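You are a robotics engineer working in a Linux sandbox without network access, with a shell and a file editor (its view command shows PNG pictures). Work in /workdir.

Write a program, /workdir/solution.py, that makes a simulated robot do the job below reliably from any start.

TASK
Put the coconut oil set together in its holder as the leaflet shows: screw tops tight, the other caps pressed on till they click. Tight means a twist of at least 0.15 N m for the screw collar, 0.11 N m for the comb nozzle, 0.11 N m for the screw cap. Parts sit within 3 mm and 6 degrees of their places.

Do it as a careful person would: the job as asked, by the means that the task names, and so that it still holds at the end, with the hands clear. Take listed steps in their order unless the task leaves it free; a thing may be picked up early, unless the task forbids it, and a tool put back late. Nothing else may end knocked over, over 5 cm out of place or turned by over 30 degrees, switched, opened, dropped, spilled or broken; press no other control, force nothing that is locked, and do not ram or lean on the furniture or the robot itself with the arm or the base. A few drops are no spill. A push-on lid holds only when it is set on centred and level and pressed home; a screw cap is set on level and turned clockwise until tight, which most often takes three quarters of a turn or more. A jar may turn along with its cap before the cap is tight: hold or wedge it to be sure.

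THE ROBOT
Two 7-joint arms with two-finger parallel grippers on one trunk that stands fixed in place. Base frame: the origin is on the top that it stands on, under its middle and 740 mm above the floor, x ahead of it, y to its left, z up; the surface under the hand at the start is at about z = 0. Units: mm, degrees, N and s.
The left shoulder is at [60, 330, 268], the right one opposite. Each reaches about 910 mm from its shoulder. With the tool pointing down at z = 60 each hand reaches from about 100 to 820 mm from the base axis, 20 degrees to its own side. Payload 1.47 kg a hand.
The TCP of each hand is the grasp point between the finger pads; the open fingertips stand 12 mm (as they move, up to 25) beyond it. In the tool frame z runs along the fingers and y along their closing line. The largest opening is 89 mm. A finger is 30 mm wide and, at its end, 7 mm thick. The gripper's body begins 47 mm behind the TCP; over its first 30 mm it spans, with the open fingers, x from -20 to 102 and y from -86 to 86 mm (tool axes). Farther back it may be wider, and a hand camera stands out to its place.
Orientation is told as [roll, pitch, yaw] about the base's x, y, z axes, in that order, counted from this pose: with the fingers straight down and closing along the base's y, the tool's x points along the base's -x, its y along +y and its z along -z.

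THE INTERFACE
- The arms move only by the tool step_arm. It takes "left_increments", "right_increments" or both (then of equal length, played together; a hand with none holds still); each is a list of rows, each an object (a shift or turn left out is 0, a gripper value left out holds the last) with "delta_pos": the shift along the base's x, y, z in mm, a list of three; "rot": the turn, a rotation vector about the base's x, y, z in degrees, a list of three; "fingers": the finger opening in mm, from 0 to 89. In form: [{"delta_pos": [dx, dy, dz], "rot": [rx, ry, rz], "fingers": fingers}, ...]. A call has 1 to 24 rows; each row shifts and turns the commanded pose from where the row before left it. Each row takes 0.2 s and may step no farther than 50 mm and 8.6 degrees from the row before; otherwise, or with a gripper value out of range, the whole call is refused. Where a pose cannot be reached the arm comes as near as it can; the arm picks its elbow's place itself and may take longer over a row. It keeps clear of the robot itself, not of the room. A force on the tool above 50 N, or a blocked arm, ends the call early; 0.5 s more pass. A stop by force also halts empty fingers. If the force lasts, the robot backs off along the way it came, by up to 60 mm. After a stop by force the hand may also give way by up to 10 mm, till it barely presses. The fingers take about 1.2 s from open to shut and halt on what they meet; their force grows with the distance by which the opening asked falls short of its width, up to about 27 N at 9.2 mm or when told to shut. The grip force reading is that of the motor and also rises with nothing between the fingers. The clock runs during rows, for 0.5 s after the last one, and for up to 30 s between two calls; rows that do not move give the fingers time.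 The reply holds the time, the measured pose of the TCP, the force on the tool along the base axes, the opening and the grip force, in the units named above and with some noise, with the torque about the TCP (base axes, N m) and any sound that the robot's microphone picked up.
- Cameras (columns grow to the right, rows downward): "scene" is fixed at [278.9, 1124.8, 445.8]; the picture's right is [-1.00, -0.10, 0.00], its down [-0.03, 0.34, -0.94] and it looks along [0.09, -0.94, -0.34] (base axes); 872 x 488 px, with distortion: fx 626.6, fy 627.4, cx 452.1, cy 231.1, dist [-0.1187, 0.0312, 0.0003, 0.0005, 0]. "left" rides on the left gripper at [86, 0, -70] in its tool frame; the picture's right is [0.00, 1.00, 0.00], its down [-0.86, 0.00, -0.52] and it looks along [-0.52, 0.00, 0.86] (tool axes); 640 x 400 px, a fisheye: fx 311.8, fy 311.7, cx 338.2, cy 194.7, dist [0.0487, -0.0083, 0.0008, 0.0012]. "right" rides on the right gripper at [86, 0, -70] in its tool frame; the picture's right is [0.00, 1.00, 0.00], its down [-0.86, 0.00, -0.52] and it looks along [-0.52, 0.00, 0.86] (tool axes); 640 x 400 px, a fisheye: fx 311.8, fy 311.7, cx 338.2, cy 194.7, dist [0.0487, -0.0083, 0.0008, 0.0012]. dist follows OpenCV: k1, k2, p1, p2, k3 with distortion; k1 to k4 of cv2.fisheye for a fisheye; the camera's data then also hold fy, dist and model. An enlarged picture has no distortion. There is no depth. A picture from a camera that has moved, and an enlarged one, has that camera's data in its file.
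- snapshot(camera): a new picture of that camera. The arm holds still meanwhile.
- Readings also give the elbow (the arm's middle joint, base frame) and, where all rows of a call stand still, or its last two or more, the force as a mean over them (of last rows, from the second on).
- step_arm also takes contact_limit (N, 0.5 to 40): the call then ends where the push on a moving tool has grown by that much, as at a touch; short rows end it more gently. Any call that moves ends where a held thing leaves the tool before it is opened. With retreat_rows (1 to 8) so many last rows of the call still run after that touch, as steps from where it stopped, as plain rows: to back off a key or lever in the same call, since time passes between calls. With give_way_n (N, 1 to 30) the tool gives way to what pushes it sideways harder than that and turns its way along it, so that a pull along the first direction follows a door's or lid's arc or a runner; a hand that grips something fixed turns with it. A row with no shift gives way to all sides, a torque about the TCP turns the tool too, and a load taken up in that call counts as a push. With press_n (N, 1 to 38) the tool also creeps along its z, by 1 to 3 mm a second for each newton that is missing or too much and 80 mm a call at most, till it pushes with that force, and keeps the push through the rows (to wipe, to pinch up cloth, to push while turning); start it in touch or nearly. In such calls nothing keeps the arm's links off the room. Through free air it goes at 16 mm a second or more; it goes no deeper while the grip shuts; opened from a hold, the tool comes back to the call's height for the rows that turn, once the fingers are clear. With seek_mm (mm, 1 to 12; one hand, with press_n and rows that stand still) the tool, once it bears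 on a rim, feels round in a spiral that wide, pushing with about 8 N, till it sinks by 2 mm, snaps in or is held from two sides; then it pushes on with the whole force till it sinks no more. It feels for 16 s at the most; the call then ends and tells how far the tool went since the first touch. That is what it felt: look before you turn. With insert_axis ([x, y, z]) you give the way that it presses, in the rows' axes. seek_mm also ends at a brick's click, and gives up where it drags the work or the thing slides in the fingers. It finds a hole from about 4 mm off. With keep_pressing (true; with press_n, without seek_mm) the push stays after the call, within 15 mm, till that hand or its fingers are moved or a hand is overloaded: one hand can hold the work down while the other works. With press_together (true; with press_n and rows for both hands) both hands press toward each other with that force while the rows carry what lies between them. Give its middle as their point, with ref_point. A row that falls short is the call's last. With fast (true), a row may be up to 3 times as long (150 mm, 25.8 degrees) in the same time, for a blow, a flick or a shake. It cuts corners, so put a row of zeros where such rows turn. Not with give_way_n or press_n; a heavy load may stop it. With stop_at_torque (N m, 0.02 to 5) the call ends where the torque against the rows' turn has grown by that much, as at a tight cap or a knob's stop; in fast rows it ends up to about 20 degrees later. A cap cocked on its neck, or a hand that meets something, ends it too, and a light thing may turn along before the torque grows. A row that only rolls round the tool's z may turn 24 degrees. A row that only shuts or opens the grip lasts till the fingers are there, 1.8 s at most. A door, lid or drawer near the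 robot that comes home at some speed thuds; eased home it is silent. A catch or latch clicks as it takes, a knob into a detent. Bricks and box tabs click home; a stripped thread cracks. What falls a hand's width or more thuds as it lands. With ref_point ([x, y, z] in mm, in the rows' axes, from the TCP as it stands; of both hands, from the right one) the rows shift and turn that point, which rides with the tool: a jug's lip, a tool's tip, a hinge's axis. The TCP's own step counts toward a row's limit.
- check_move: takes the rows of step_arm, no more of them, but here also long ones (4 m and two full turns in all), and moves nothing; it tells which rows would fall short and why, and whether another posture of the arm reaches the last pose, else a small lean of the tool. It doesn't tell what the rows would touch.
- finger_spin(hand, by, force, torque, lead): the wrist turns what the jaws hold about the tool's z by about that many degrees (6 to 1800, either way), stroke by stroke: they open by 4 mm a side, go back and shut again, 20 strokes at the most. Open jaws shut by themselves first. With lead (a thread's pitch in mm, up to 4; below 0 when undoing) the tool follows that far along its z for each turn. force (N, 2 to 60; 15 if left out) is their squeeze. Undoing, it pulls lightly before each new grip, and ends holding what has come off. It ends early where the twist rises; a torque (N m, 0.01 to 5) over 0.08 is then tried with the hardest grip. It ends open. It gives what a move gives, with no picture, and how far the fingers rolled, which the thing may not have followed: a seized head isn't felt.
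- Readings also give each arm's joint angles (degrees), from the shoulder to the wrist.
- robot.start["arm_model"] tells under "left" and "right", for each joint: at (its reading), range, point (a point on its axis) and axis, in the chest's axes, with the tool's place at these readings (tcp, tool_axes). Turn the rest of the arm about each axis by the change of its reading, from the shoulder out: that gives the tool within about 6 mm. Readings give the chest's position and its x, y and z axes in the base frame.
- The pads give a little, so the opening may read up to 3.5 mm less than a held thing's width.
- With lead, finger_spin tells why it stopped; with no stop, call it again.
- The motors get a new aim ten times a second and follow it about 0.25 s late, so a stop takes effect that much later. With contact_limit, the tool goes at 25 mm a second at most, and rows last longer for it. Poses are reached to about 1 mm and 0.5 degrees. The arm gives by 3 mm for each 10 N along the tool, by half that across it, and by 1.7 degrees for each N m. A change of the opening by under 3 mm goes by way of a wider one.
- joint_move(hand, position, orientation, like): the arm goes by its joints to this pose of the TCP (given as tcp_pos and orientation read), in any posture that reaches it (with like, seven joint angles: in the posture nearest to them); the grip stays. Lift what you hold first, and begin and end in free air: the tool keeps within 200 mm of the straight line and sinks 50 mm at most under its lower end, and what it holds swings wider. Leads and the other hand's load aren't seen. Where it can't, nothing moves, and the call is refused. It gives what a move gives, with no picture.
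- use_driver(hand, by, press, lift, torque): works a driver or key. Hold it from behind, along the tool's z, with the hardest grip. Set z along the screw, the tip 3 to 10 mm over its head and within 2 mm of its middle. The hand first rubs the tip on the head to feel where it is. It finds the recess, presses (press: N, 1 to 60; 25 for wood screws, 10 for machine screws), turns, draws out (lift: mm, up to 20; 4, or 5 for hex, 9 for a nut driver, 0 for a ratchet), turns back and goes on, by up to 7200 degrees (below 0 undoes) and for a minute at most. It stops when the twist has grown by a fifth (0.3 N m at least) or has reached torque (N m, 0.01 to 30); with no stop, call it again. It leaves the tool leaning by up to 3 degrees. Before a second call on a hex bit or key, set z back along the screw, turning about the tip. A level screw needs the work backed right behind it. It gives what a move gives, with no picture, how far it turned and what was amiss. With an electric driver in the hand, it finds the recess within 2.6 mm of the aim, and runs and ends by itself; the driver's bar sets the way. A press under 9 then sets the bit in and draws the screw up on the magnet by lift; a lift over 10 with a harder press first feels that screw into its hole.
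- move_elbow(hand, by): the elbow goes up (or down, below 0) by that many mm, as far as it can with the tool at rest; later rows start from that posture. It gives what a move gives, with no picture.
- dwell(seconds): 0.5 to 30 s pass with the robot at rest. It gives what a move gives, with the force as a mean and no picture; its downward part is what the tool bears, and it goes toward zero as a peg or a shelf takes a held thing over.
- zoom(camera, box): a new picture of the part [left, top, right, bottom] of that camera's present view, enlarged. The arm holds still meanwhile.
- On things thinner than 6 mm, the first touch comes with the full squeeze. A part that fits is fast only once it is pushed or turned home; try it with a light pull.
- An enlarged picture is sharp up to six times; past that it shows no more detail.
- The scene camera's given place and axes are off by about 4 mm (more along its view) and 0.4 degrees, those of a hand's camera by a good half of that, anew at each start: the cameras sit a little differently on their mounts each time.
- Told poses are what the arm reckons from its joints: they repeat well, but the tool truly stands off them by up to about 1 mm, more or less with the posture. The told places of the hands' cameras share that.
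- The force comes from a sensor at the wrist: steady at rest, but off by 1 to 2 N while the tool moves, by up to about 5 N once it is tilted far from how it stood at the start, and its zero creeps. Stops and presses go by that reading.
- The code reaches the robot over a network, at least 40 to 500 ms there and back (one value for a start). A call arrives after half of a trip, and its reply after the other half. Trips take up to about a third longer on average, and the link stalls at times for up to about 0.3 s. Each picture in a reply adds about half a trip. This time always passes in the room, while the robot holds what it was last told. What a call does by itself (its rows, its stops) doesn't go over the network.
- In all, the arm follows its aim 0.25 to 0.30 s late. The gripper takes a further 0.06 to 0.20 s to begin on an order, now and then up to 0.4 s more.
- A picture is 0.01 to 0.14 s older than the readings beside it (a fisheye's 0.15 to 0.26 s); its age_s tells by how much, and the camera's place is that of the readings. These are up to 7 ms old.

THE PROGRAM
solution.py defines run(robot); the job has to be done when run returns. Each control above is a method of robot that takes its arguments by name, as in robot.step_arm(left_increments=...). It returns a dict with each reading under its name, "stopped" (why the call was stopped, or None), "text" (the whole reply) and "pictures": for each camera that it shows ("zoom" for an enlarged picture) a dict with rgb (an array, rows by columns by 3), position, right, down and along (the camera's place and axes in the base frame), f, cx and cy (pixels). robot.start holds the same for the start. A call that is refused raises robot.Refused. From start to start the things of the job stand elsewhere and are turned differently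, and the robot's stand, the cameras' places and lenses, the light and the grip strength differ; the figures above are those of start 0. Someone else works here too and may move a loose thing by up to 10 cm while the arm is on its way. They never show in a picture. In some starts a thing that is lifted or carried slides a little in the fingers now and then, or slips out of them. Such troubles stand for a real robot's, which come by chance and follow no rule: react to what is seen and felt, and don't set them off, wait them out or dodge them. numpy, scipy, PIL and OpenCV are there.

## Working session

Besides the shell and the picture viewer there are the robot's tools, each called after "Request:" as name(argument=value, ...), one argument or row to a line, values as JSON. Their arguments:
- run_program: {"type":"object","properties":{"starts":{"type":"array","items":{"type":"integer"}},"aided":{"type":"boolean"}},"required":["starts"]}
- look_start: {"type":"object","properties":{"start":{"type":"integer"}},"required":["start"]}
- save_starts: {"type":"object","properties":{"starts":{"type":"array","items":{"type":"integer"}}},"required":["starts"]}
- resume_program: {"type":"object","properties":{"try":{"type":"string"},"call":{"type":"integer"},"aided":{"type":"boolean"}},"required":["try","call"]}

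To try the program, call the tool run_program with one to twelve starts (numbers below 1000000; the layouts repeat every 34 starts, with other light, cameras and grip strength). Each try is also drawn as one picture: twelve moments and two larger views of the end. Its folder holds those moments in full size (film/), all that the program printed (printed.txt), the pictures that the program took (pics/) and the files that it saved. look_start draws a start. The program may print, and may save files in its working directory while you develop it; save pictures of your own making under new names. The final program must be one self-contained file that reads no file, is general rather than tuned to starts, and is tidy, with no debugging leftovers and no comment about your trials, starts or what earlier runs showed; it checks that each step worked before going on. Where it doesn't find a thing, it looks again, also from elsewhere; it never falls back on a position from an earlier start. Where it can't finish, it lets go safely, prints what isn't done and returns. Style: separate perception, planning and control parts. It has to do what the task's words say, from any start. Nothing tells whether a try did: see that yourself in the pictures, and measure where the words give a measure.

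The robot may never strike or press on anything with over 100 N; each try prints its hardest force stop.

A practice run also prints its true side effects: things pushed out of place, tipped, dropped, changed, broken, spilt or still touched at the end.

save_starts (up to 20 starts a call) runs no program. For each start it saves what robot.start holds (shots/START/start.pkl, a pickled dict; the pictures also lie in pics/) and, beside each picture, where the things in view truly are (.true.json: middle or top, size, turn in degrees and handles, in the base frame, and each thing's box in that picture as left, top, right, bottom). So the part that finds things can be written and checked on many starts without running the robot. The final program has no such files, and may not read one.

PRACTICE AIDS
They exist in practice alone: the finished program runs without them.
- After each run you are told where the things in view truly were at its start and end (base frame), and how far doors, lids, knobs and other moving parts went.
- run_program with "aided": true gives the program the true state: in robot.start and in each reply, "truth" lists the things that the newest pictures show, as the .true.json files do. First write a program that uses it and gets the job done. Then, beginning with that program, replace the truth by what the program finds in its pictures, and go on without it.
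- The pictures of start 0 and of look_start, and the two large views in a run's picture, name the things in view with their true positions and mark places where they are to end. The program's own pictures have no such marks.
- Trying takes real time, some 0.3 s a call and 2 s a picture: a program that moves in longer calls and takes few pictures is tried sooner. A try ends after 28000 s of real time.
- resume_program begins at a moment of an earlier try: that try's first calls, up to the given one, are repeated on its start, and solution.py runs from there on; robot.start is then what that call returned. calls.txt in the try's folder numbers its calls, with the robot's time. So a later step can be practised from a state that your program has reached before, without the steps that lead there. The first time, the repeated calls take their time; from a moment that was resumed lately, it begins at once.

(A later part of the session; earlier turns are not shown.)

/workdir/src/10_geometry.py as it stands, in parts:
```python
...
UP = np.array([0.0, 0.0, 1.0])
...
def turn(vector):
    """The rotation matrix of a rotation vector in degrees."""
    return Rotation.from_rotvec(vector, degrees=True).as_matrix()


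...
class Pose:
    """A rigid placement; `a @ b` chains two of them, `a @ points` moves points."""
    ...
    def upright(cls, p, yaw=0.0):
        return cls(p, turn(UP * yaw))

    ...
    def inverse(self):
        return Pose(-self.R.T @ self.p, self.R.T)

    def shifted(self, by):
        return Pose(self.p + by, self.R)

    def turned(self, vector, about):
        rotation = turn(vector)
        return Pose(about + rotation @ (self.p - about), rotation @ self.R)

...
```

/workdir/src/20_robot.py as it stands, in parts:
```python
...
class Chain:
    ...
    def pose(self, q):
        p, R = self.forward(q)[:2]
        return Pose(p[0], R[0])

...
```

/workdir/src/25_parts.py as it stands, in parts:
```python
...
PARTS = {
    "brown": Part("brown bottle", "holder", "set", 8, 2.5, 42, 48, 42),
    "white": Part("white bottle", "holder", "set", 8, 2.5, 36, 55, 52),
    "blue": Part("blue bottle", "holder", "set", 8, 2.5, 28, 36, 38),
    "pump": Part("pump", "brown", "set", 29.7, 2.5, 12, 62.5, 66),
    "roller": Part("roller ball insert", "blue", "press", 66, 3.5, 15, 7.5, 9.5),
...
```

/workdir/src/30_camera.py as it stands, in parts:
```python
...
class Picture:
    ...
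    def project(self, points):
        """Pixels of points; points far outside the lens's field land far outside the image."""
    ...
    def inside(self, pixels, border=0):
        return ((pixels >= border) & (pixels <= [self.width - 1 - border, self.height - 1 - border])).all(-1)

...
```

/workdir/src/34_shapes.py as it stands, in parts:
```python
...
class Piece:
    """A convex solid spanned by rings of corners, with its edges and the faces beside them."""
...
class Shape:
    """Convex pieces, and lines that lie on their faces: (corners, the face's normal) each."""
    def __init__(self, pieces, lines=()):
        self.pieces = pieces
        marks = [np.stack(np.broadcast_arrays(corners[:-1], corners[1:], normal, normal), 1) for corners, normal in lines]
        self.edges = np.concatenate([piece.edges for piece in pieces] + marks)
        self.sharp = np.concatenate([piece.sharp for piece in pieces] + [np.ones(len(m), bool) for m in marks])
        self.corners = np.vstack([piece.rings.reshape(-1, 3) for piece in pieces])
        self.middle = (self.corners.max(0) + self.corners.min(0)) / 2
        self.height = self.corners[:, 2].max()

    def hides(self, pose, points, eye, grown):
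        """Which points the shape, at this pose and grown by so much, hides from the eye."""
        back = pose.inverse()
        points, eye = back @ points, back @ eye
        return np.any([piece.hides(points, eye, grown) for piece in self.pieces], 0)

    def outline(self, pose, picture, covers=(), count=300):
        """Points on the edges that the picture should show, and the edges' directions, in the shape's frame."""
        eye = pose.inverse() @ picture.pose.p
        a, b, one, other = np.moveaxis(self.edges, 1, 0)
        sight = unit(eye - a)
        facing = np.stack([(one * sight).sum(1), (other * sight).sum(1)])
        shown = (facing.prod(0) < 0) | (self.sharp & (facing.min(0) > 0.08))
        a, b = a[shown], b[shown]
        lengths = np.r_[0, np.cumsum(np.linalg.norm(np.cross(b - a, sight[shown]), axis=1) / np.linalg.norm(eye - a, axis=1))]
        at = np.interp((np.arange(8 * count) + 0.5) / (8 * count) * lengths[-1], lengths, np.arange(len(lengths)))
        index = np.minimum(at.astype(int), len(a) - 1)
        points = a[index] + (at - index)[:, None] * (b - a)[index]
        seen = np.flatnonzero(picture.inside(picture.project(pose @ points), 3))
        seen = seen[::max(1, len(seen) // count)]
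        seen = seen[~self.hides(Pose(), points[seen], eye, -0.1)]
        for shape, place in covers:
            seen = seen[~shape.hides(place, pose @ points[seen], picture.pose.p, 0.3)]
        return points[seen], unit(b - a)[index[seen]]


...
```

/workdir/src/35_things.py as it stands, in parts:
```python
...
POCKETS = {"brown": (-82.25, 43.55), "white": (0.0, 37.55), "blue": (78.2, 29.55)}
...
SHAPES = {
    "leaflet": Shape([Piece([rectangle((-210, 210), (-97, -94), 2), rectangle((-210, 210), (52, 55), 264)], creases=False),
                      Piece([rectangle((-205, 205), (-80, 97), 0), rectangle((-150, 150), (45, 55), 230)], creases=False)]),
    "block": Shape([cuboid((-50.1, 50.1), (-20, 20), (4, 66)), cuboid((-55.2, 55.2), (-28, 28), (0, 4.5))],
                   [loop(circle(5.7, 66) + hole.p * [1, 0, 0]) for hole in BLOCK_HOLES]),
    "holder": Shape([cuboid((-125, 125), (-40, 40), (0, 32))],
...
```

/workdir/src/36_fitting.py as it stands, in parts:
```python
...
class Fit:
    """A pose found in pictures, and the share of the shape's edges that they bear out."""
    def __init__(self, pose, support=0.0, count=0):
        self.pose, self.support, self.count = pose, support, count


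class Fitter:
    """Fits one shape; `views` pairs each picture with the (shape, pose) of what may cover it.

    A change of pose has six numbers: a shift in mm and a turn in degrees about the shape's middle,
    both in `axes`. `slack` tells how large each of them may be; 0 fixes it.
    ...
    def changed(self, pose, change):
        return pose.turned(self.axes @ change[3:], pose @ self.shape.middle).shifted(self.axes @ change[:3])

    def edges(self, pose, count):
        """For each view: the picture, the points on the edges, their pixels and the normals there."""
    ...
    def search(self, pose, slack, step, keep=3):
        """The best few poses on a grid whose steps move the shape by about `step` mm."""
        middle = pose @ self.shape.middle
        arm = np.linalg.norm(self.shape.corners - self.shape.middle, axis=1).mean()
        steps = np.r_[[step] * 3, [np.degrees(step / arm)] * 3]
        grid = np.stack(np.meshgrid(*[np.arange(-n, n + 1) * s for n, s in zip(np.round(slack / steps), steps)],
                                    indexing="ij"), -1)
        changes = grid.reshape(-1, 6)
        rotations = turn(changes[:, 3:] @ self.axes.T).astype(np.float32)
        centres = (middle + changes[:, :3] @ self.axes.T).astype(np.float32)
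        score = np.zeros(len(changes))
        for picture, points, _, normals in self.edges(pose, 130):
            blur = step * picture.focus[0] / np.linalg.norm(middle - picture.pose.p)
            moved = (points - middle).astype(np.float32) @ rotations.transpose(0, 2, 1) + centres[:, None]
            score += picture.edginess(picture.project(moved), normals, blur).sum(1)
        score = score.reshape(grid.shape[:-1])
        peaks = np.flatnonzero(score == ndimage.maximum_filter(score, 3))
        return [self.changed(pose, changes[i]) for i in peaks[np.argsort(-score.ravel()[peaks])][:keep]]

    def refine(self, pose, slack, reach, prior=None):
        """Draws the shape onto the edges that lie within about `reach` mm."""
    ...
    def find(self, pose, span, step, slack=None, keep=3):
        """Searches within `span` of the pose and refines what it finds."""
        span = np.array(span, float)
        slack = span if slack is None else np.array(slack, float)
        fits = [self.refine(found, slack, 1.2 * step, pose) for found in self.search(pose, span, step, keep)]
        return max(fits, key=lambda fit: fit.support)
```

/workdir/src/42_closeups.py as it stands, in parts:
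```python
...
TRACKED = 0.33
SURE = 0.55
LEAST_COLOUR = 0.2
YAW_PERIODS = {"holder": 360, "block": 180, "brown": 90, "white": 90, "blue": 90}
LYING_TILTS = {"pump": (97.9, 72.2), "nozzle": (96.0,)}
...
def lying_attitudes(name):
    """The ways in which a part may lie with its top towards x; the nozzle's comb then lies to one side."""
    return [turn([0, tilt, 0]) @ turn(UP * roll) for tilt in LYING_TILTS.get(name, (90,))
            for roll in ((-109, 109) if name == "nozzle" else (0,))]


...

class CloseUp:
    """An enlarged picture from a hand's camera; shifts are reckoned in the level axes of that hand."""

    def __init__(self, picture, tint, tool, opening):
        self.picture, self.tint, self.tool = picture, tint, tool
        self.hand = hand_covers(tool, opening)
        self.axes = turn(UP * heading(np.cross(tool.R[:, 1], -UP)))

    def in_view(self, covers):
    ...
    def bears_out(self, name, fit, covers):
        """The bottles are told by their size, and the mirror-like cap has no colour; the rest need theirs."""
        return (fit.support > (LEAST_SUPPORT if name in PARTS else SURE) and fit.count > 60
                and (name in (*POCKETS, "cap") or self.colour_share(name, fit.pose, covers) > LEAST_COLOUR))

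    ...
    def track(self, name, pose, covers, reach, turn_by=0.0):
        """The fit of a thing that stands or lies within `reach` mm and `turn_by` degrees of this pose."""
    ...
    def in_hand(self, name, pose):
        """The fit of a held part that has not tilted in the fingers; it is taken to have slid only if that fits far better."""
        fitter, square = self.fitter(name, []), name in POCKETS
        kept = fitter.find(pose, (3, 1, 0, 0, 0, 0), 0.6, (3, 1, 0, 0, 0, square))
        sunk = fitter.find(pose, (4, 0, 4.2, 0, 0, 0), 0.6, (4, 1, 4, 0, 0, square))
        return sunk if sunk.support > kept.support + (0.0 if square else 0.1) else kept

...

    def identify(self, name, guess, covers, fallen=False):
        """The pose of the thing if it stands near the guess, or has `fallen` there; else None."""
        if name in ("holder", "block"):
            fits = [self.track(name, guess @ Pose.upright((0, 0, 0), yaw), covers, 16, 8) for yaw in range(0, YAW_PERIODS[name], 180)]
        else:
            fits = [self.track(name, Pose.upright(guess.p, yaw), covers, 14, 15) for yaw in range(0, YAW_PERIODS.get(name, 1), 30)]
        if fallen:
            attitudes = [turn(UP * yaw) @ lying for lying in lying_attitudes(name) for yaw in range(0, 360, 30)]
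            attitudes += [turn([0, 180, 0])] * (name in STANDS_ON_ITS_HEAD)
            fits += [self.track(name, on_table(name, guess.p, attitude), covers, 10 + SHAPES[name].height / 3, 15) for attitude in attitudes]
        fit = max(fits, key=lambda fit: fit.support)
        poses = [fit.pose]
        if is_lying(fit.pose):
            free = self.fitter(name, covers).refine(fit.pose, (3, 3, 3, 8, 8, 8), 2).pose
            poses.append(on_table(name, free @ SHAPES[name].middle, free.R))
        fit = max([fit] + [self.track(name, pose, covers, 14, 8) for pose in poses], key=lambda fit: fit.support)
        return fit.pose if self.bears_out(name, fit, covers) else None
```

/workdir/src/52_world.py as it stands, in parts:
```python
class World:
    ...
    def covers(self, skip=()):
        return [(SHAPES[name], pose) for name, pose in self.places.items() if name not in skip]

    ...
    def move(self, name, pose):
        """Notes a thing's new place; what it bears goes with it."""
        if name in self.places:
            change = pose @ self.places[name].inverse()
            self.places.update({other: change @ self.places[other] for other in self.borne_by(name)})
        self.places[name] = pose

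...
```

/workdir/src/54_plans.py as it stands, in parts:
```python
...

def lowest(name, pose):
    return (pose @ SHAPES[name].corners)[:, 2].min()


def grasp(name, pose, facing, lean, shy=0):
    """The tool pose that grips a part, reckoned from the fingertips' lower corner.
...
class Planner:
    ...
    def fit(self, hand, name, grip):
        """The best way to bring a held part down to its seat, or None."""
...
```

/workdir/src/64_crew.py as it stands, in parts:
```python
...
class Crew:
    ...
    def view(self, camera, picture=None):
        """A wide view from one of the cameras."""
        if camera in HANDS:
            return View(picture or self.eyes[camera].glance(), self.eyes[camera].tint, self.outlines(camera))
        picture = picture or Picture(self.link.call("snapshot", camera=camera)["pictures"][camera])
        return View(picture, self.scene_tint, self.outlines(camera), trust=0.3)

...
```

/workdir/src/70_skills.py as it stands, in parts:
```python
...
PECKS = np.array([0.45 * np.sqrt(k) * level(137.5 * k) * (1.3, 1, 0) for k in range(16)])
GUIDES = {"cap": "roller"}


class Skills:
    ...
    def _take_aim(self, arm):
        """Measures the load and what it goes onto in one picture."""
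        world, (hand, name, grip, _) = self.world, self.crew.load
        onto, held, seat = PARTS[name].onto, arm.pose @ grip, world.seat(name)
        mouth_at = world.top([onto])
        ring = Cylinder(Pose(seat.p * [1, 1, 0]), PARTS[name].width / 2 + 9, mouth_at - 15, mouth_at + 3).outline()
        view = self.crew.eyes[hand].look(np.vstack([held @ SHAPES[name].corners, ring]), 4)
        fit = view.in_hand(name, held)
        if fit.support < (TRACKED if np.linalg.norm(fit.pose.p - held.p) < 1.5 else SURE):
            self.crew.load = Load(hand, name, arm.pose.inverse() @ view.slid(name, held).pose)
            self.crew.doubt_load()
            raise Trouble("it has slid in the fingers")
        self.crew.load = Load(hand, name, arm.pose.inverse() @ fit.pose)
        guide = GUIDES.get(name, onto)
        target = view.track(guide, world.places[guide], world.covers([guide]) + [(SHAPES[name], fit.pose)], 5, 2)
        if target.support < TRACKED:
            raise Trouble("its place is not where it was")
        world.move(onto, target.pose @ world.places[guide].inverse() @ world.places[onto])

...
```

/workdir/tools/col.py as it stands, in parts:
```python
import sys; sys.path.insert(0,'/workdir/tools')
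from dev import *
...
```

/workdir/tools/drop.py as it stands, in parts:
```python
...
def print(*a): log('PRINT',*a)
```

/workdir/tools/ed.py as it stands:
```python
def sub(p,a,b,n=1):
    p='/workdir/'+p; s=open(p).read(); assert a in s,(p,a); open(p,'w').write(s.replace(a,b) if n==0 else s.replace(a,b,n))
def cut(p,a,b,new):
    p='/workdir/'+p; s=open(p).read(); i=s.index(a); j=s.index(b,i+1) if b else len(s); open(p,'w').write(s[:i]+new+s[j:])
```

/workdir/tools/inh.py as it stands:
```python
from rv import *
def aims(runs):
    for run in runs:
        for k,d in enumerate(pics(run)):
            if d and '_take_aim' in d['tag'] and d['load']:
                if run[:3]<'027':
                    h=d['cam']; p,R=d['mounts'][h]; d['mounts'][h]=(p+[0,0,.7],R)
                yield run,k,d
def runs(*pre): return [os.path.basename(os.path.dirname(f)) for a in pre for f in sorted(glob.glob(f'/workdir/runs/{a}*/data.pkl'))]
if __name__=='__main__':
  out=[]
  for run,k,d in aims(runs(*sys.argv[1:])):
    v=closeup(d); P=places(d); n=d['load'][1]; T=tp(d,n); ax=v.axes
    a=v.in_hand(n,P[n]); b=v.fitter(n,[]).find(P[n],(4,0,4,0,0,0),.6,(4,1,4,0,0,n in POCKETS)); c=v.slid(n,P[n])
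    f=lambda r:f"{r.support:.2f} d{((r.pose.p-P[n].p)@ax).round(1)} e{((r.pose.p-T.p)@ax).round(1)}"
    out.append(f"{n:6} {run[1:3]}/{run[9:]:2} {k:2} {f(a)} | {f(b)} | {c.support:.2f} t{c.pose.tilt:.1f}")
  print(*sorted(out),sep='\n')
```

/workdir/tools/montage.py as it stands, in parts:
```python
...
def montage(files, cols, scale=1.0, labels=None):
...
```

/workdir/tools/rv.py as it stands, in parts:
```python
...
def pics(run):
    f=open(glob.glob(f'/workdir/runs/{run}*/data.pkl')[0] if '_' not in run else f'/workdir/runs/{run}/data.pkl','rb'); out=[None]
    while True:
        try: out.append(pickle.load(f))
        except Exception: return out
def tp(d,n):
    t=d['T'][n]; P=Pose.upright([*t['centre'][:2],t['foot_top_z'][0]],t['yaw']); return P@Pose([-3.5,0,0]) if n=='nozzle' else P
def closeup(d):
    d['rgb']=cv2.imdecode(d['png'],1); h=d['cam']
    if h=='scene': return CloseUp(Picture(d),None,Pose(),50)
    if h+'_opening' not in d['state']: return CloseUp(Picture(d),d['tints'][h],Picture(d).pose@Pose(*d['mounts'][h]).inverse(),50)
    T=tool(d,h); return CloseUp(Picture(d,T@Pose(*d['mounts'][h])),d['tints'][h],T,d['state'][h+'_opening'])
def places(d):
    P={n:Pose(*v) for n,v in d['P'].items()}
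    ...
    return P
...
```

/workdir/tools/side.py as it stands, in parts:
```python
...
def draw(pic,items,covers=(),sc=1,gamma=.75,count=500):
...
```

```bash
cd /workdir && cat > tools/tgt.py <<'E'
"""target tracking in _take_aim pictures from perturbed priors"""
from inh import *
rng=np.random.default_rng(0); bad=0; errs={}
for run,k,d in aims(runs(*sys.argv[2:])):
    n=d['load'][1]
    if sys.argv[1]!='all' and n not in sys.argv[1].split(','): continue
    v=closeup(d); P=places(d); g=GUIDES.get(n,PARTS[n].onto)
    if g not in d['T'] or g not in P: continue
    held=v.in_hand(n,P[n]).pose; T=tp(d,g)
    if g!='holder': T=Pose.upright([*T.p[:2],P[g].p[2]],P[g].yaw)
    if np.linalg.norm(P[g].p-T.p)>5: continue
    cov=[(SHAPES[m],p) for m,p in P.items() if m not in(g,n)]+[(SHAPES[n],held)]
    for t in range(4):
        pr=T.shifted(np.r_[rng.uniform(-3,3,2),0]).turned(UP*rng.uniform(-.7,.7),T.p)
        f=v.track(g,pr,cov,5,2); q=np.array([POCKETS.get(n,(0,))[0],0,0]); e=(f.pose@q-T@q)@v.axes
        errs.setdefault(n,[]).append(np.hypot(*e[:2]))
        if np.hypot(*e[:2])>2.2 or f.support<TRACKED: print(run,k,n,g,'err',e.round(1),f'{f.support:.2f}/{f.count}')
for n,e in errs.items(): print(n,len(e),np.percentile(e,[50,90,100]).round(1))
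E
time python3 tools/tgt.py brown,white,blue 027 029 030 | tail -30
```

```text
027_start11 39 white holder err [-8.7  0.6 -0. ] 0.94/88
027_start11 39 white holder err [-8.7  0.6  0. ] 0.94/88
027_start22 30 white holder err [-8.6 -0.2  0. ] 0.92/94
030_start24 28 white holder err [-7.4 -0.2  0. ] 0.95/98
030_start29 35 white holder err [-8.4 -0.5  0. ] 0.80/98
030_start29 35 white holder err [-8.4 -0.5  0. ] 0.80/98
brown 100 [0.8 1.5 1.7]
white 96 [0.6 1.4 8.7]
blue 84 [0.9 1.3 1.3]
real	0m37.257s
user	0m35.152s
sys	0m0.972s
```

```bash
cd /workdir && python3 - <<'E'
import sys; sys.path.insert(0,'/workdir/tools')
from ed import *
sub('src/34_shapes.py',"        seen = seen[::max(1, len(seen) // count)]\n","        seen = seen[np.linspace(0, len(seen) - 1, min(len(seen), count)).astype(int)]\n")
sub('src/36_fitting.py','''        """Searches within `span` of the pose and refines what it finds."""''','''        """Searches within `span` of the pose, refines what it finds and keeps what explains the most edges."""''')
sub('src/36_fitting.py',"        return max(fits, key=lambda fit: fit.support)","        return max(fits, key=lambda fit: (fit.support - 0.2) * fit.count)")
E
time python3 tools/tgt.py all 027 029 030 | tail -30
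```

```text
027_start11 66 collar brown err [4.4 2.5 0. ] 0.17/198
027_start11 66 collar brown err [-7.8  0.7  0. ] 0.33/216
027_start11 66 collar brown err [-7.8  0.9  0. ] 0.27/219
027_start11 66 collar brown err [-0.2 -4.4  0. ] 0.24/216
029_start17 45 cap roller err [ 6.3 -0.3  0. ] 0.31/192
029_start17 45 cap roller err [ 6.3 -0.3  0. ] 0.30/192
029_start17 45 cap roller err [ 6.3 -0.3  0. ] 0.31/192
029_start17 45 cap roller err [-1.6 -0.8  0. ] 0.33/77
029_start17 46 cap roller err [ 3.3 -0.3  0. ] 0.31/145
029_start17 46 cap roller err [ 6.4 -0.3  0. ] 0.32/192
029_start25 48 cap roller err [4.8 0.4 0. ] 0.30/165
029_start25 48 cap roller err [4.8 0.3 0. ] 0.30/166
brown 100 [0.8 1.5 1.7]
white 96 [0.6 1.2 1.6]
blue 84 [0.9 1.3 1.3]
pump 60 [0.5 0.8 1.5]
roller 76 [0.6 0.9 1.2]
cap 84 [0.5 1.7 6.4]
collar 96 [0.7 1.1 7.9]
nozzle 72 [0.8 1.1 1.9]
tip 64 [0.4 0.8 1.2]
button 52 [0.4 1.  1.2]
hood 72 [0.5 0.9 1.2]
real	1m46.773s
user	1m45.972s
sys	0m0.944s
```

```bash
cd /workdir && rm -f view/a.png; S=0.62 C=3 python3 tools/rv.py 029_start17 45:roller! 46:roller! 029_start25 48:roller!
```

```text
(no output)
```

View /workdir/view/a.png

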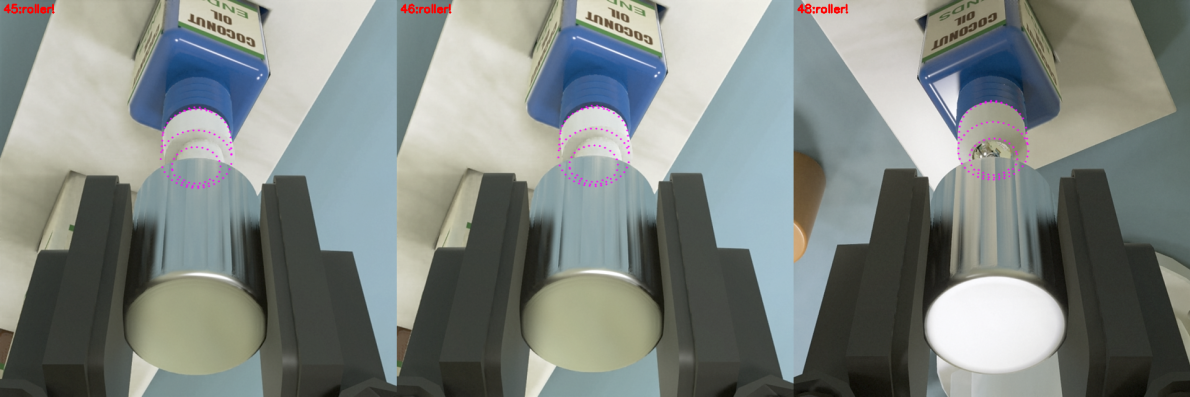

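```bash
cd /workdir && python3 - <<'E'
import sys; sys.path.insert(0,'/workdir/tools')
from ed import *
sub('src/34_shapes.py',"        self.pieces = pieces\n","        self.pieces, self.lines = pieces, lines\n")
sub('src/34_shapes.py','''    def hides(self, pose, points, eye, grown):
        """Which points the shape''','''    def topped(self, other, height):
        """This shape with another one standing on it."""
        return Shape(self.pieces + [Piece(piece.rings + UP * height) for piece in other.pieces], self.lines)

    def hides(self, pose, points, eye, grown):
        """Which points the shape''')
open('/workdir/src/35_things.py','a').write('SHAPES["blue with roller"] = SHAPES["blue"].topped(SHAPES["roller"], PARTS["roller"].seat)\n')
sub('src/42_closeups.py','"blue": 90}','"blue": 90, "blue with roller": 90}')
sub('src/70_skills.py','GUIDES = {"cap": "roller"}\n','')
sub('src/70_skills.py','''        guide = GUIDES.get(name, onto)
        target = view.track(guide, world.places[guide], world.covers([guide]) + [(SHAPES[name], fit.pose)], 5, 2)
''','''        guide, skip = ("blue with roller", [onto, "roller"]) if name == "cap" else (onto, [onto])
        target = view.track(guide, world.places[onto], world.covers(skip) + [(SHAPES[name], fit.pose)], 5, 2)
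''')
sub('src/70_skills.py',"world.move(onto, target.pose @ world.places[guide].inverse() @ world.places[onto])","world.move(onto, target.pose)")
sub('tools/tgt.py',"g=GUIDES.get(n,PARTS[n].onto)","g=PARTS[n].onto")
sub('tools/tgt.py',"if m not in(g,n)]","if m not in(g,n,'roller' if n=='cap' else '')]")
sub('tools/tgt.py',"v.track(g,pr","v.track('blue with roller' if n=='cap' else g,pr")
sub('tools/tgt.py',"errs.setdefault(n,[]).append(np.hypot(*e[:2]))","errs.setdefault(n,[]).append((np.hypot(*e[:2]),f.support))")
sub('tools/tgt.py',"np.percentile(e,[50,90,100]).round(1)","np.percentile(np.array(e)[:,0],[50,90,100]).round(1),np.percentile(np.array(e)[:,1],[0,10,50]).round(2)")
E
time python3 tools/tgt.py cap 024 027 029 030 | tail -30
```

```text
cap 112 [0.4 0.9 1.3] [0.36 0.66 0.72]
real	0m13.736s
user	0m13.429s
sys	0m0.441s
```

```bash
cd /workdir && grep -h "fingers<_grip" runs/029*/log.txt | awk '{print $NF}' | sort -n | uniq -c | awk '{printf "%s:%s ",$2,$1}'; echo; grep -n "lying_attitudes\|LYING_TILTS\|on_table\|STANDS_ON\|\.search(" src/*.py tools/*.py | cut -c1-150; cat tools/bears.py | head -30
```

```text
12.2:1 12.3:1 12.4:5 12.5:1 12.7:3 12.8:3 12.9:2 14.3:1 14.4:3 14.7:2 14.8:3 14.9:2 15.6:4 16.1:4 22.4:2 22.8:7 22.9:1 25.6:2 25.9:2 26.0:3 26.2:1 26.4:5 26.5:2 26.7:1 26.8:7 26.9:7 27.9:2 28.0:6 28.1:4 35.9:1 36.0:7 36.1:1 41.9:2 42.0:7 42.1:1 
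src/36_fitting.py:85:        fits = [self.refine(found, slack, 1.2 * step, pose) for found in self.search(pose, span, step, keep)]
src/42_closeups.py:12:LYING_TILTS = {"pump": (97.9, 72.2), "nozzle": (96.0,)}
src/42_closeups.py:13:STANDS_ON_ITS_HEAD = ("cap", "collar", "tip", "button", "hood")
src/42_closeups.py:28:def lying_attitudes(name):
src/42_closeups.py:30:    return [turn([0, tilt, 0]) @ turn(UP * roll) for tilt in LYING_TILTS.get(name, (90,))
src/42_closeups.py:34:def on_table(name, middle, attitude):
src/42_closeups.py:128:            attitudes = [turn(UP * yaw) @ lying for lying in lying_attitudes(name) for yaw in range(0, 360, 30)]
src/42_closeups.py:129:            attitudes += [turn([0, 180, 0])] * (name in STANDS_ON_ITS_HEAD)
src/42_closeups.py:130:            fits += [self.track(name, on_table(name, guess.p, attitude), covers, 10 + SHAPES[name].height / 3, 15) for attitude
src/42_closeups.py:135:            poses.append(on_table(name, free @ SHAPES[name].middle, free.R))
src/54_plans.py:249:            attitude = turn([0, LYING_TILTS.get(name, (90,))[0], 0]) @ turn(UP * -heading(under))
src/80_job.py:22:        self.scout.search(THINGS, self.crew.first_views)
src/80_job.py:59:            self.scout.search(missing[::-1], near=self.world.lost_near.get(name), fallen=name in self.world.lost_near)
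tools/lying.py:11:            att=lying_attitudes(n)+[turn([0,180,0])]*(n in STANDS_ON_ITS_HEAD and rng.uniform()<.5)
tools/lying.py:12:            pose=on_table(n,spot,turn(UP*rng.uniform(0,360))@att[rng.integers(len(att))])
tools/rims.py:12:        m=re.search(r'_insert.* miss\[(.*?)\]',l)
import re,glob,collections,numpy as np,sys
R=collections.defaultdict(lambda:[[],[]])
for f in (g for a in sys.argv[1:] for g in glob.glob(f'/workdir/runs/{a}*/log.txt')):
    for l in open(f):
        m=re.match(r' +bears (\w+) \S+ (True|False) sup ([\d.]+)/(\d+) col ([\d.]+) tilt (\d+) at\[.*?\](?: true\[(.*?)\])?',l)
        if m and m[7] and m[6]=='0' and not ('start16' in f and m[1]=='pump'):
            e=np.linalg.norm([float(x) for x in m[7].split()][:2])
            R[m[1]][int(e>7)].append(f'{m[3]}{m[2][0]}{e:.0f}')
for n,(good,bad) in R.items(): print(n,len(good),'low',*sorted(good)[:5],'| bad',len(bad),*sorted(bad)[-4:])
```

```bash
cd /workdir && python3 - <<'E'
import sys; sys.path.insert(0,'/workdir/tools')
from ed import *
p='src/36_fitting.py'
sub(p,'''        """The best few poses on a grid whose steps move the shape by about `step` mm."""''','''        """The best few rough fits on a grid whose steps move the shape by about `step` mm."""''')
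sub(p,"        score = np.zeros(len(changes))\n","        score, count = np.zeros(len(changes)), 0\n")
sub(p,"normals, blur).sum(1)\n","normals, blur).sum(1)\n            count += len(points)\n")
sub(p,"        return [self.changed(pose, changes[i]) for i in peaks[np.argsort(-score.ravel()[peaks])][:keep]]",
"        peaks = peaks[np.argsort(-score.ravel()[peaks])][:keep]\n        return [Fit(self.changed(pose, changes[i]), score.ravel()[i] / max(count, 1), count) for i in peaks]")
sub(p,"self.refine(found, slack, 1.2 * step, pose) for found in","self.refine(rough.pose, slack, 1.2 * step, pose) for rough in")
sub(p,'''        self.pose, self.support, self.count = pose, support, count
''','''        self.pose, self.support, self.count = pose, support, count

    @property
    def weight(self):
        """How many edges speak for the pose, less a little for those that do not."""
        return (self.support - 0.2) * self.count
''')
sub(p,"key=lambda fit: (fit.support - 0.2) * fit.count)","key=lambda fit: fit.weight)")
p='src/42_closeups.py'
sub(p,'LYING_TILTS = {"pump": (97.9, 72.2), "nozzle": (96.0,)}\nSTANDS_ON_ITS_HEAD = ("cap", "collar", "tip", "button", "hood")\n',
'RESTING_TILTS = {"pump": (82,), "nozzle": (99,), "roller": (90, 137), **dict.fromkeys(POCKETS, (90,))}\nLEANING_TILTS = (35, 62, 115)\n')
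cut(p,'def lying_attitudes(name):','class CloseUp','''def resting_tilts(name):
    """The tilts, other than upright, at which a part comes to rest on level ground."""
    return RESTING_TILTS.get(name, (90, 180))


def attitudes(name, tilts):
    """A spread of attitudes with these tilts; the nozzle's comb points to one side."""
    return [turn(UP * yaw) @ turn([0, tilt, 0]) @ turn(UP * roll) for tilt in tilts for yaw in range(0, 360 if tilt < 180 else 1, 30)
            for roll in ((-100, 100) if name == "nozzle" else (0,))]


def resting(name, spot, attitude):
    """The pose of a part that rests in this attitude with its middle over a spot of the ground."""
    pose = Pose(spot - attitude @ SHAPES[name].middle, attitude)
    return pose.shifted(UP * (spot[2] - lowest(name, pose)))


def lowest(name, pose):
    return (pose @ SHAPES[name].corners)[:, 2].min()


''')
sub('src/54_plans.py','''def lowest(name, pose):
    return (pose @ SHAPES[name].corners)[:, 2].min()


''','')
sub('src/54_plans.py','LYING_TILTS.get(name, (90,))[0]','resting_tilts(name)[0]')
cut(p,'    def identify(self',None,'''    def _fallen(self, name, spot, covers, tilts, free):
        """The best fits of a part that lies near a spot at one of these tilts, or at any tilt near them if `free`."""
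        fitter, reach = self.fitter(name, covers), 14 + SHAPES[name].height / 3
        roughs = [fitter.search(resting(name, spot, attitude), np.array([reach, reach, 0, 0, 0, 12]), reach / 11, 1)[0]
                  for attitude in attitudes(name, tilts)]
        fits = []
        for rough in sorted(roughs, key=lambda fit: fit.support * np.sqrt(fit.count))[-6:]:
            fit = fitter.refine(rough.pose, (5, 5, 0, 0, 0, 20), 3)
            if free:
                pose = fitter.refine(fit.pose, (5, 5, 5, 20, 20, 20), 3).pose
                fit = self.track(name, resting(name, np.r_[(pose @ SHAPES[name].middle)[:2], spot[2]], pose.R), covers, 8, 6)
            fits.append(fit)
        return fits

    def identify(self, name, guess, covers, fallen=False):
        """The pose of the thing if it stands near the guess, or has `fallen` there; else None."""
        if name in ("holder", "block"):
            fits = [self.track(name, guess @ Pose.upright((0, 0, 0), yaw), covers, 16, 8) for yaw in range(0, YAW_PERIODS[name], 180)]
        else:
            fits = [self.track(name, Pose.upright(guess.p, yaw), covers, 14, 15) for yaw in range(0, YAW_PERIODS.get(name, 1), 30)]
        if fallen:
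            fits += self._fallen(name, guess.p, covers, resting_tilts(name), False)
        fit = self._likeliest(fits)
        fit = self._likeliest([fit, self.track(name, fit.pose, covers, 14, 8)])
        if fallen and fit.support < SURE + 0.15:
            leaning = self._likeliest(self._fallen(name, guess.p, covers, resting_tilts(name)[:1] + LEANING_TILTS, True))
            fit = leaning if leaning.support > max(fit.support + 0.08, SURE - 0.05) else fit
        return fit.pose if self.bears_out(name, fit, covers) else None

    @staticmethod
    def _likeliest(fits):
        return max(fits, key=lambda fit: fit.support * min(fit.count / 120, 1))
''')
E
cat > tools/fal.py <<'E'
"""identify(fallen) on all logged close-ups of fallen parts"""
from inh import *
import time
H={n:SHAPES[n].height for n in PARTS}; rng=np.random.default_rng(0); seen={}; ims=[]; labs=[]
last=[None]; _b=CloseUp.bears_out
def wb(s,n,f,c): last[0]=f; return _b(s,n,f,c)
CloseUp.bears_out=wb
for run in runs(*sys.argv[2:]):
  for k,d in enumerate(pics(run)):
    if not d or not('_close_up' in d['tag'] or '_grip' in d['tag']): continue
    v=None
    for n,t in d['T'].items():
        if n not in PARTS or (sys.argv[1]!='all' and n not in sys.argv[1].split(',')) or (d['load'] and d['load'][1]==n): continue
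        lo,hi=t['foot_top_z']; c=np.array(t['centre'])
        if (abs(hi-lo-H[n])<1.3 and (abs(lo)<1 or lo>45 or 6<lo<31)) or c[2]>60: continue
        v=v or closeup(d); px=v.picture.project(c)
        if not v.picture.inside(px,130) or v.picture.focus[0]/np.linalg.norm(c-v.picture.pose.p)<1.5: continue
        key=(run,n,tuple((c//25).tolist())); seen[key]=seen.get(key,0)+1
        if seen[key]>2: continue
        cov=[(SHAPES[m],p) for m,p in places(d).items() if m!=n]; t0=time.process_time()
        floor=32*(lo>22); P=v.identify(n,Pose(np.r_[c[:2]+rng.normal(0,4,2),floor]),cov,True); f=last[0]
        e=f.pose@SHAPES[n].middle-c
        ok=P is not None and np.linalg.norm(e)<3.5
        print('ok ' if ok else 'NONE' if P is None else 'OFF',run[1:3],run[9:],k,n,f'{f.support:.2f}/{f.count} t{f.pose.tilt:.0f} e{e.round(0)} z{lo:.0f},{hi:.0f} {time.process_time()-t0:.0f}s',flush=True) if not ok or os.environ.get('V') else None
        seen[ok]=seen.get(ok,0)+1
        if not ok: ims.append(draw(v.picture,[(SHAPES[n],f.pose)],v.hand,count=150)); labs.append(f'{run[9:]}/{k}')
print(seen.get(True),seen.get(False))
if ims: cv2.imwrite('/workdir/view/a.png',montage(ims[:12],4,.45,labs[:12]))
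E
rm -f view/a.png; time V=1 python3 tools/fal.py all 024 027 029 030
```

```text
ok  27 27 32 white 0.88/254 t90 e[-0.  2.  0.] z0,36 1s
ok  29 21 41 blue 0.77/274 t90 e[-1. -0.  0.] z0,28 1s
ok  29 21 42 blue 0.79/269 t90 e[0. 1. 0.] z0,28 1s
ok  29 21 43 blue 0.76/259 t90 e[-1.  1.  0.] z0,28 1s
ok  29 21 44 blue 0.74/284 t90 e[-1.  1.  0.] z0,28 1s
NONE 29 27 49 nozzle 0.41/251 t99 e[-1.  0. -1.] z-13,32 4s
NONE 29 27 50 nozzle 0.40/251 t99 e[-1.  0. -1.] z-13,32 3s
ok  30 23 34 white 0.92/269 t90 e[-1. -0.  0.] z0,36 1s
ok  30 23 35 white 0.73/266 t90 e[-1.  0.  0.] z0,36 1s
ok  30 23 37 white 0.79/270 t90 e[0. 0. 0.] z0,36 1s
ok  30 23 38 white 0.88/272 t90 e[-0. -1.  0.] z0,36 1s
ok  30 23 53 roller 0.74/208 t90 e[ 0. -0.  0.] z0,15 1s
ok  30 23 59 collar 0.70/245 t90 e[-1.  0. -1.] z-5,33 2s
ok  30 23 60 collar 0.73/245 t90 e[-1.  1. -1.] z-5,33 1s
ok  30 23 68 nozzle 0.71/224 t101 e[ 1. -1.  1.] z-14,31 3s
ok  30 23 69 nozzle 0.66/250 t99 e[0. 1. 0.] z-14,31 3s
ok  30 23 86 button 0.67/300 t90 e[-1.  0. -0.] z-3,19 2s
ok  30 23 87 button 0.84/300 t90 e[-0.  0. -0.] z-3,19 1s
ok  30 23 95 hood 0.86/300 t90 e[-0.  0.  0.] z0,27 1s
ok  30 23 96 hood 0.80/202 t90 e[-1.  2.  0.] z0,27 1s
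ok  30 24 52 pump 0.83/241 t82 e[ 1. -0.  0.] z-11,25 0s
ok  30 26 38 pump 0.80/241 t82 e[ 1. -1.  0.] z-11,25 0s
ok  30 26 39 pump 0.72/213 t82 e[ 1. -0.  0.] z-11,25 1s
ok  30 26 51 roller 0.78/207 t131 e[-0. -0. -0.] z-6,23 2s
OFF 30 26 54 roller 0.66/171 t51 e[-1. -5.  0.] z-6,23 2s
ok  30 26 64 roller 0.77/196 t131 e[-0. -1. -0.] z-6,23 1s
ok  30 26 66 roller 0.75/204 t131 e[-0. -1. -0.] z-6,23 1s
ok  30 26 77 roller 0.73/220 t131 e[-0.  0. -0.] z-6,23 1s
ok  30 26 79 roller 0.73/219 t130 e[-1. -1. -0.] z-6,23 1s
ok  30 26 90 roller 0.78/193 t131 e[ 1. -1. -0.] z-6,23 1s
ok  30 26 92 roller 0.71/170 t50 e[-2.  0.  0.] z-6,23 1s
ok  30 26 100 roller 0.79/171 t48 e[-2.  0.  0.] z-6,23 1s
ok  30 26 102 roller 0.79/198 t131 e[ 0. -2. -0.] z-6,23 1s
ok  30 26 114 roller 0.78/200 t131 e[-0. -0. -0.] z-6,23 1s
ok  30 26 116 roller 0.73/196 t131 e[ 0.  0. -0.] z-6,23 1s
ok  30 26 117 roller 0.53/168 t137 e[-0.  0. -0.] z-6,23 2s
ok  30 26 123 roller 0.79/200 t131 e[ 0.  0. -0.] z-6,23 1s
ok  30 26 125 roller 0.68/214 t131 e[ 0. -0. -0.] z-6,23 1s
ok  30 26 134 roller 0.72/178 t49 e[-1. -1.  0.] z-6,23 1s
ok  30 26 135 roller 0.75/194 t131 e[-1.  1. -0.] z-6,23 2s
ok  30 28 32 white 0.85/264 t90 e[-1.  1.  0.] z0,36 1s
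ok  30 28 33 white 0.91/260 t90 e[-0. -0.  0.] z0,36 1s
ok  30 28 34 white 0.81/272 t90 e[-1.  0.  0.] z0,36 1s
ok  30 28 54 pump 0.74/224 t82 e[-2.  1.  0.] z-11,26 0s
ok  30 28 58 pump 0.69/180 t82 e[0. 0. 0.] z-11,25 2s
ok  30 28 72 nozzle 0.61/223 t102 e[ 1. -0.  3.] z-14,31 3s
ok  30 28 73 nozzle 0.67/247 t100 e[ 1. -1. -0.] z-14,31 3s
ok  30 29 44 pump 0.75/228 t82 e[0. 0. 0.] z-9,23 0s
ok  30 29 45 pump 0.74/226 t82 e[-0. -0.  0.] z-9,23 1s
ok  30 29 67 tip 0.84/300 t90 e[ 1. -0.  0.] z-1,14 1s
ok  30 29 68 tip 0.89/300 t90 e[-0. -0.  0.] z-1,14 1s
ok  30 30 30 brown 0.77/269 t90 e[-2. -1.  0.] z0,42 1s
ok  30 30 31 brown 0.71/273 t90 e[-0. -0.  0.] z0,42 3s
ok  30 30 32 brown 0.83/273 t90 e[-0.  0.  0.] z0,42 1s
ok  30 30 47 pump 0.74/256 t82 e[-0.  0.  0.] z-9,23 0s
ok  30 30 48 pump 0.76/237 t82 e[-0. -0.  0.] z-9,23 1s
ok  30 30 60 roller 0.69/198 t129 e[-1. -0. -0.] z-5,22 2s
ok  30 30 62 roller 0.55/220 t137 e[ 1.  0. -0.] z-5,22 2s
ok  30 30 72 roller 0.70/211 t131 e[ 2.  1. -0.] z-5,22 1s
ok  30 30 74 roller 0.54/198 t137 e[-2.  1. -0.] z-5,22 1s
ok  30 30 137 nozzle 0.62/254 t99 e[-0. -0.  0.] z-14,31 3s
ok  30 30 138 nozzle 0.62/223 t99 e[-0.  0.  1.] z-14,31 3s
ok  30 30 149 tip 0.75/300 t90 e[-2. -2.  0.] z-3,15 1s
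ok  30 30 150 tip 0.76/300 t90 e[ 0. -1.  0.] z-3,15 1s
ok  30 30 154 tip 0.86/300 t90 e[ 1. -1.  0.] z-3,15 1s
ok  30 30 155 tip 0.87/300 t90 e[-0. -1.  0.] z-3,15 1s
ok  30 30 156 tip 0.87/300 t90 e[-0. -0.  0.] z-3,15 1s
ok  30 31 40 pump 0.77/237 t82 e[-0. -1.  0.] z-9,23 0s
ok  30 31 49 cap 0.66/300 t90 e[-1. -0. -0.] z-2,26 2s
ok  30 31 50 cap 0.62/300 t90 e[-1. -0. -0.] z-2,26 3s
ok  30 31 54 cap 0.63/300 t90 e[ 0. -1. -0.] z-2,25 2s
ok  30 31 59 nozzle 0.58/212 t50 e[ 0. -1.  0.] z-5,75 3s
NONE 30 31 61 nozzle 0.32/127 t99 e[ -2. -11. -25.] z-5,75 3s
ok  30 32 34 blue 0.66/267 t90 e[1. 2. 0.] z0,28 2s
ok  30 32 35 blue 0.68/269 t90 e[1. 0. 0.] z0,28 2s
ok  30 32 40 blue 0.74/267 t90 e[ 1. -0.  0.] z0,28 1s
ok  30 32 41 blue 0.66/272 t90 e[ 1. -1.  0.] z0,28 3s
73 4
real	1m54.924s
user	1m53.982s
sys	0m1.224s
```

```bash
cd /workdir && ls && wc -l src/* && ls runs | tail -20
```

```text
pics
runs
shots
solution.py
src
start0
tools
view
    26 src/00_head.py
   163 src/10_geometry.py
   148 src/20_robot.py
    33 src/25_parts.py
   110 src/30_camera.py
    41 src/32_colours.py
   113 src/34_shapes.py
    85 src/35_things.py
    93 src/36_fitting.py
   167 src/40_survey.py
   161 src/42_closeups.py
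   176 src/50_planning.py
    55 src/52_world.py
   341 src/54_plans.py
    43 src/56_views.py
   106 src/60_control.py
    33 src/62_eye.py
   113 src/64_crew.py
   128 src/66_scout.py
   280 src/70_skills.py
    93 src/80_job.py
  2508 total
027_start9
028_start25
029_start11
029_start16
029_start17
029_start19
029_start20
029_start21
029_start25
029_start27
030_start23
030_start24
030_start26
030_start28
030_start29
030_start30
030_start31
030_start32
031_start23
032_start30
```

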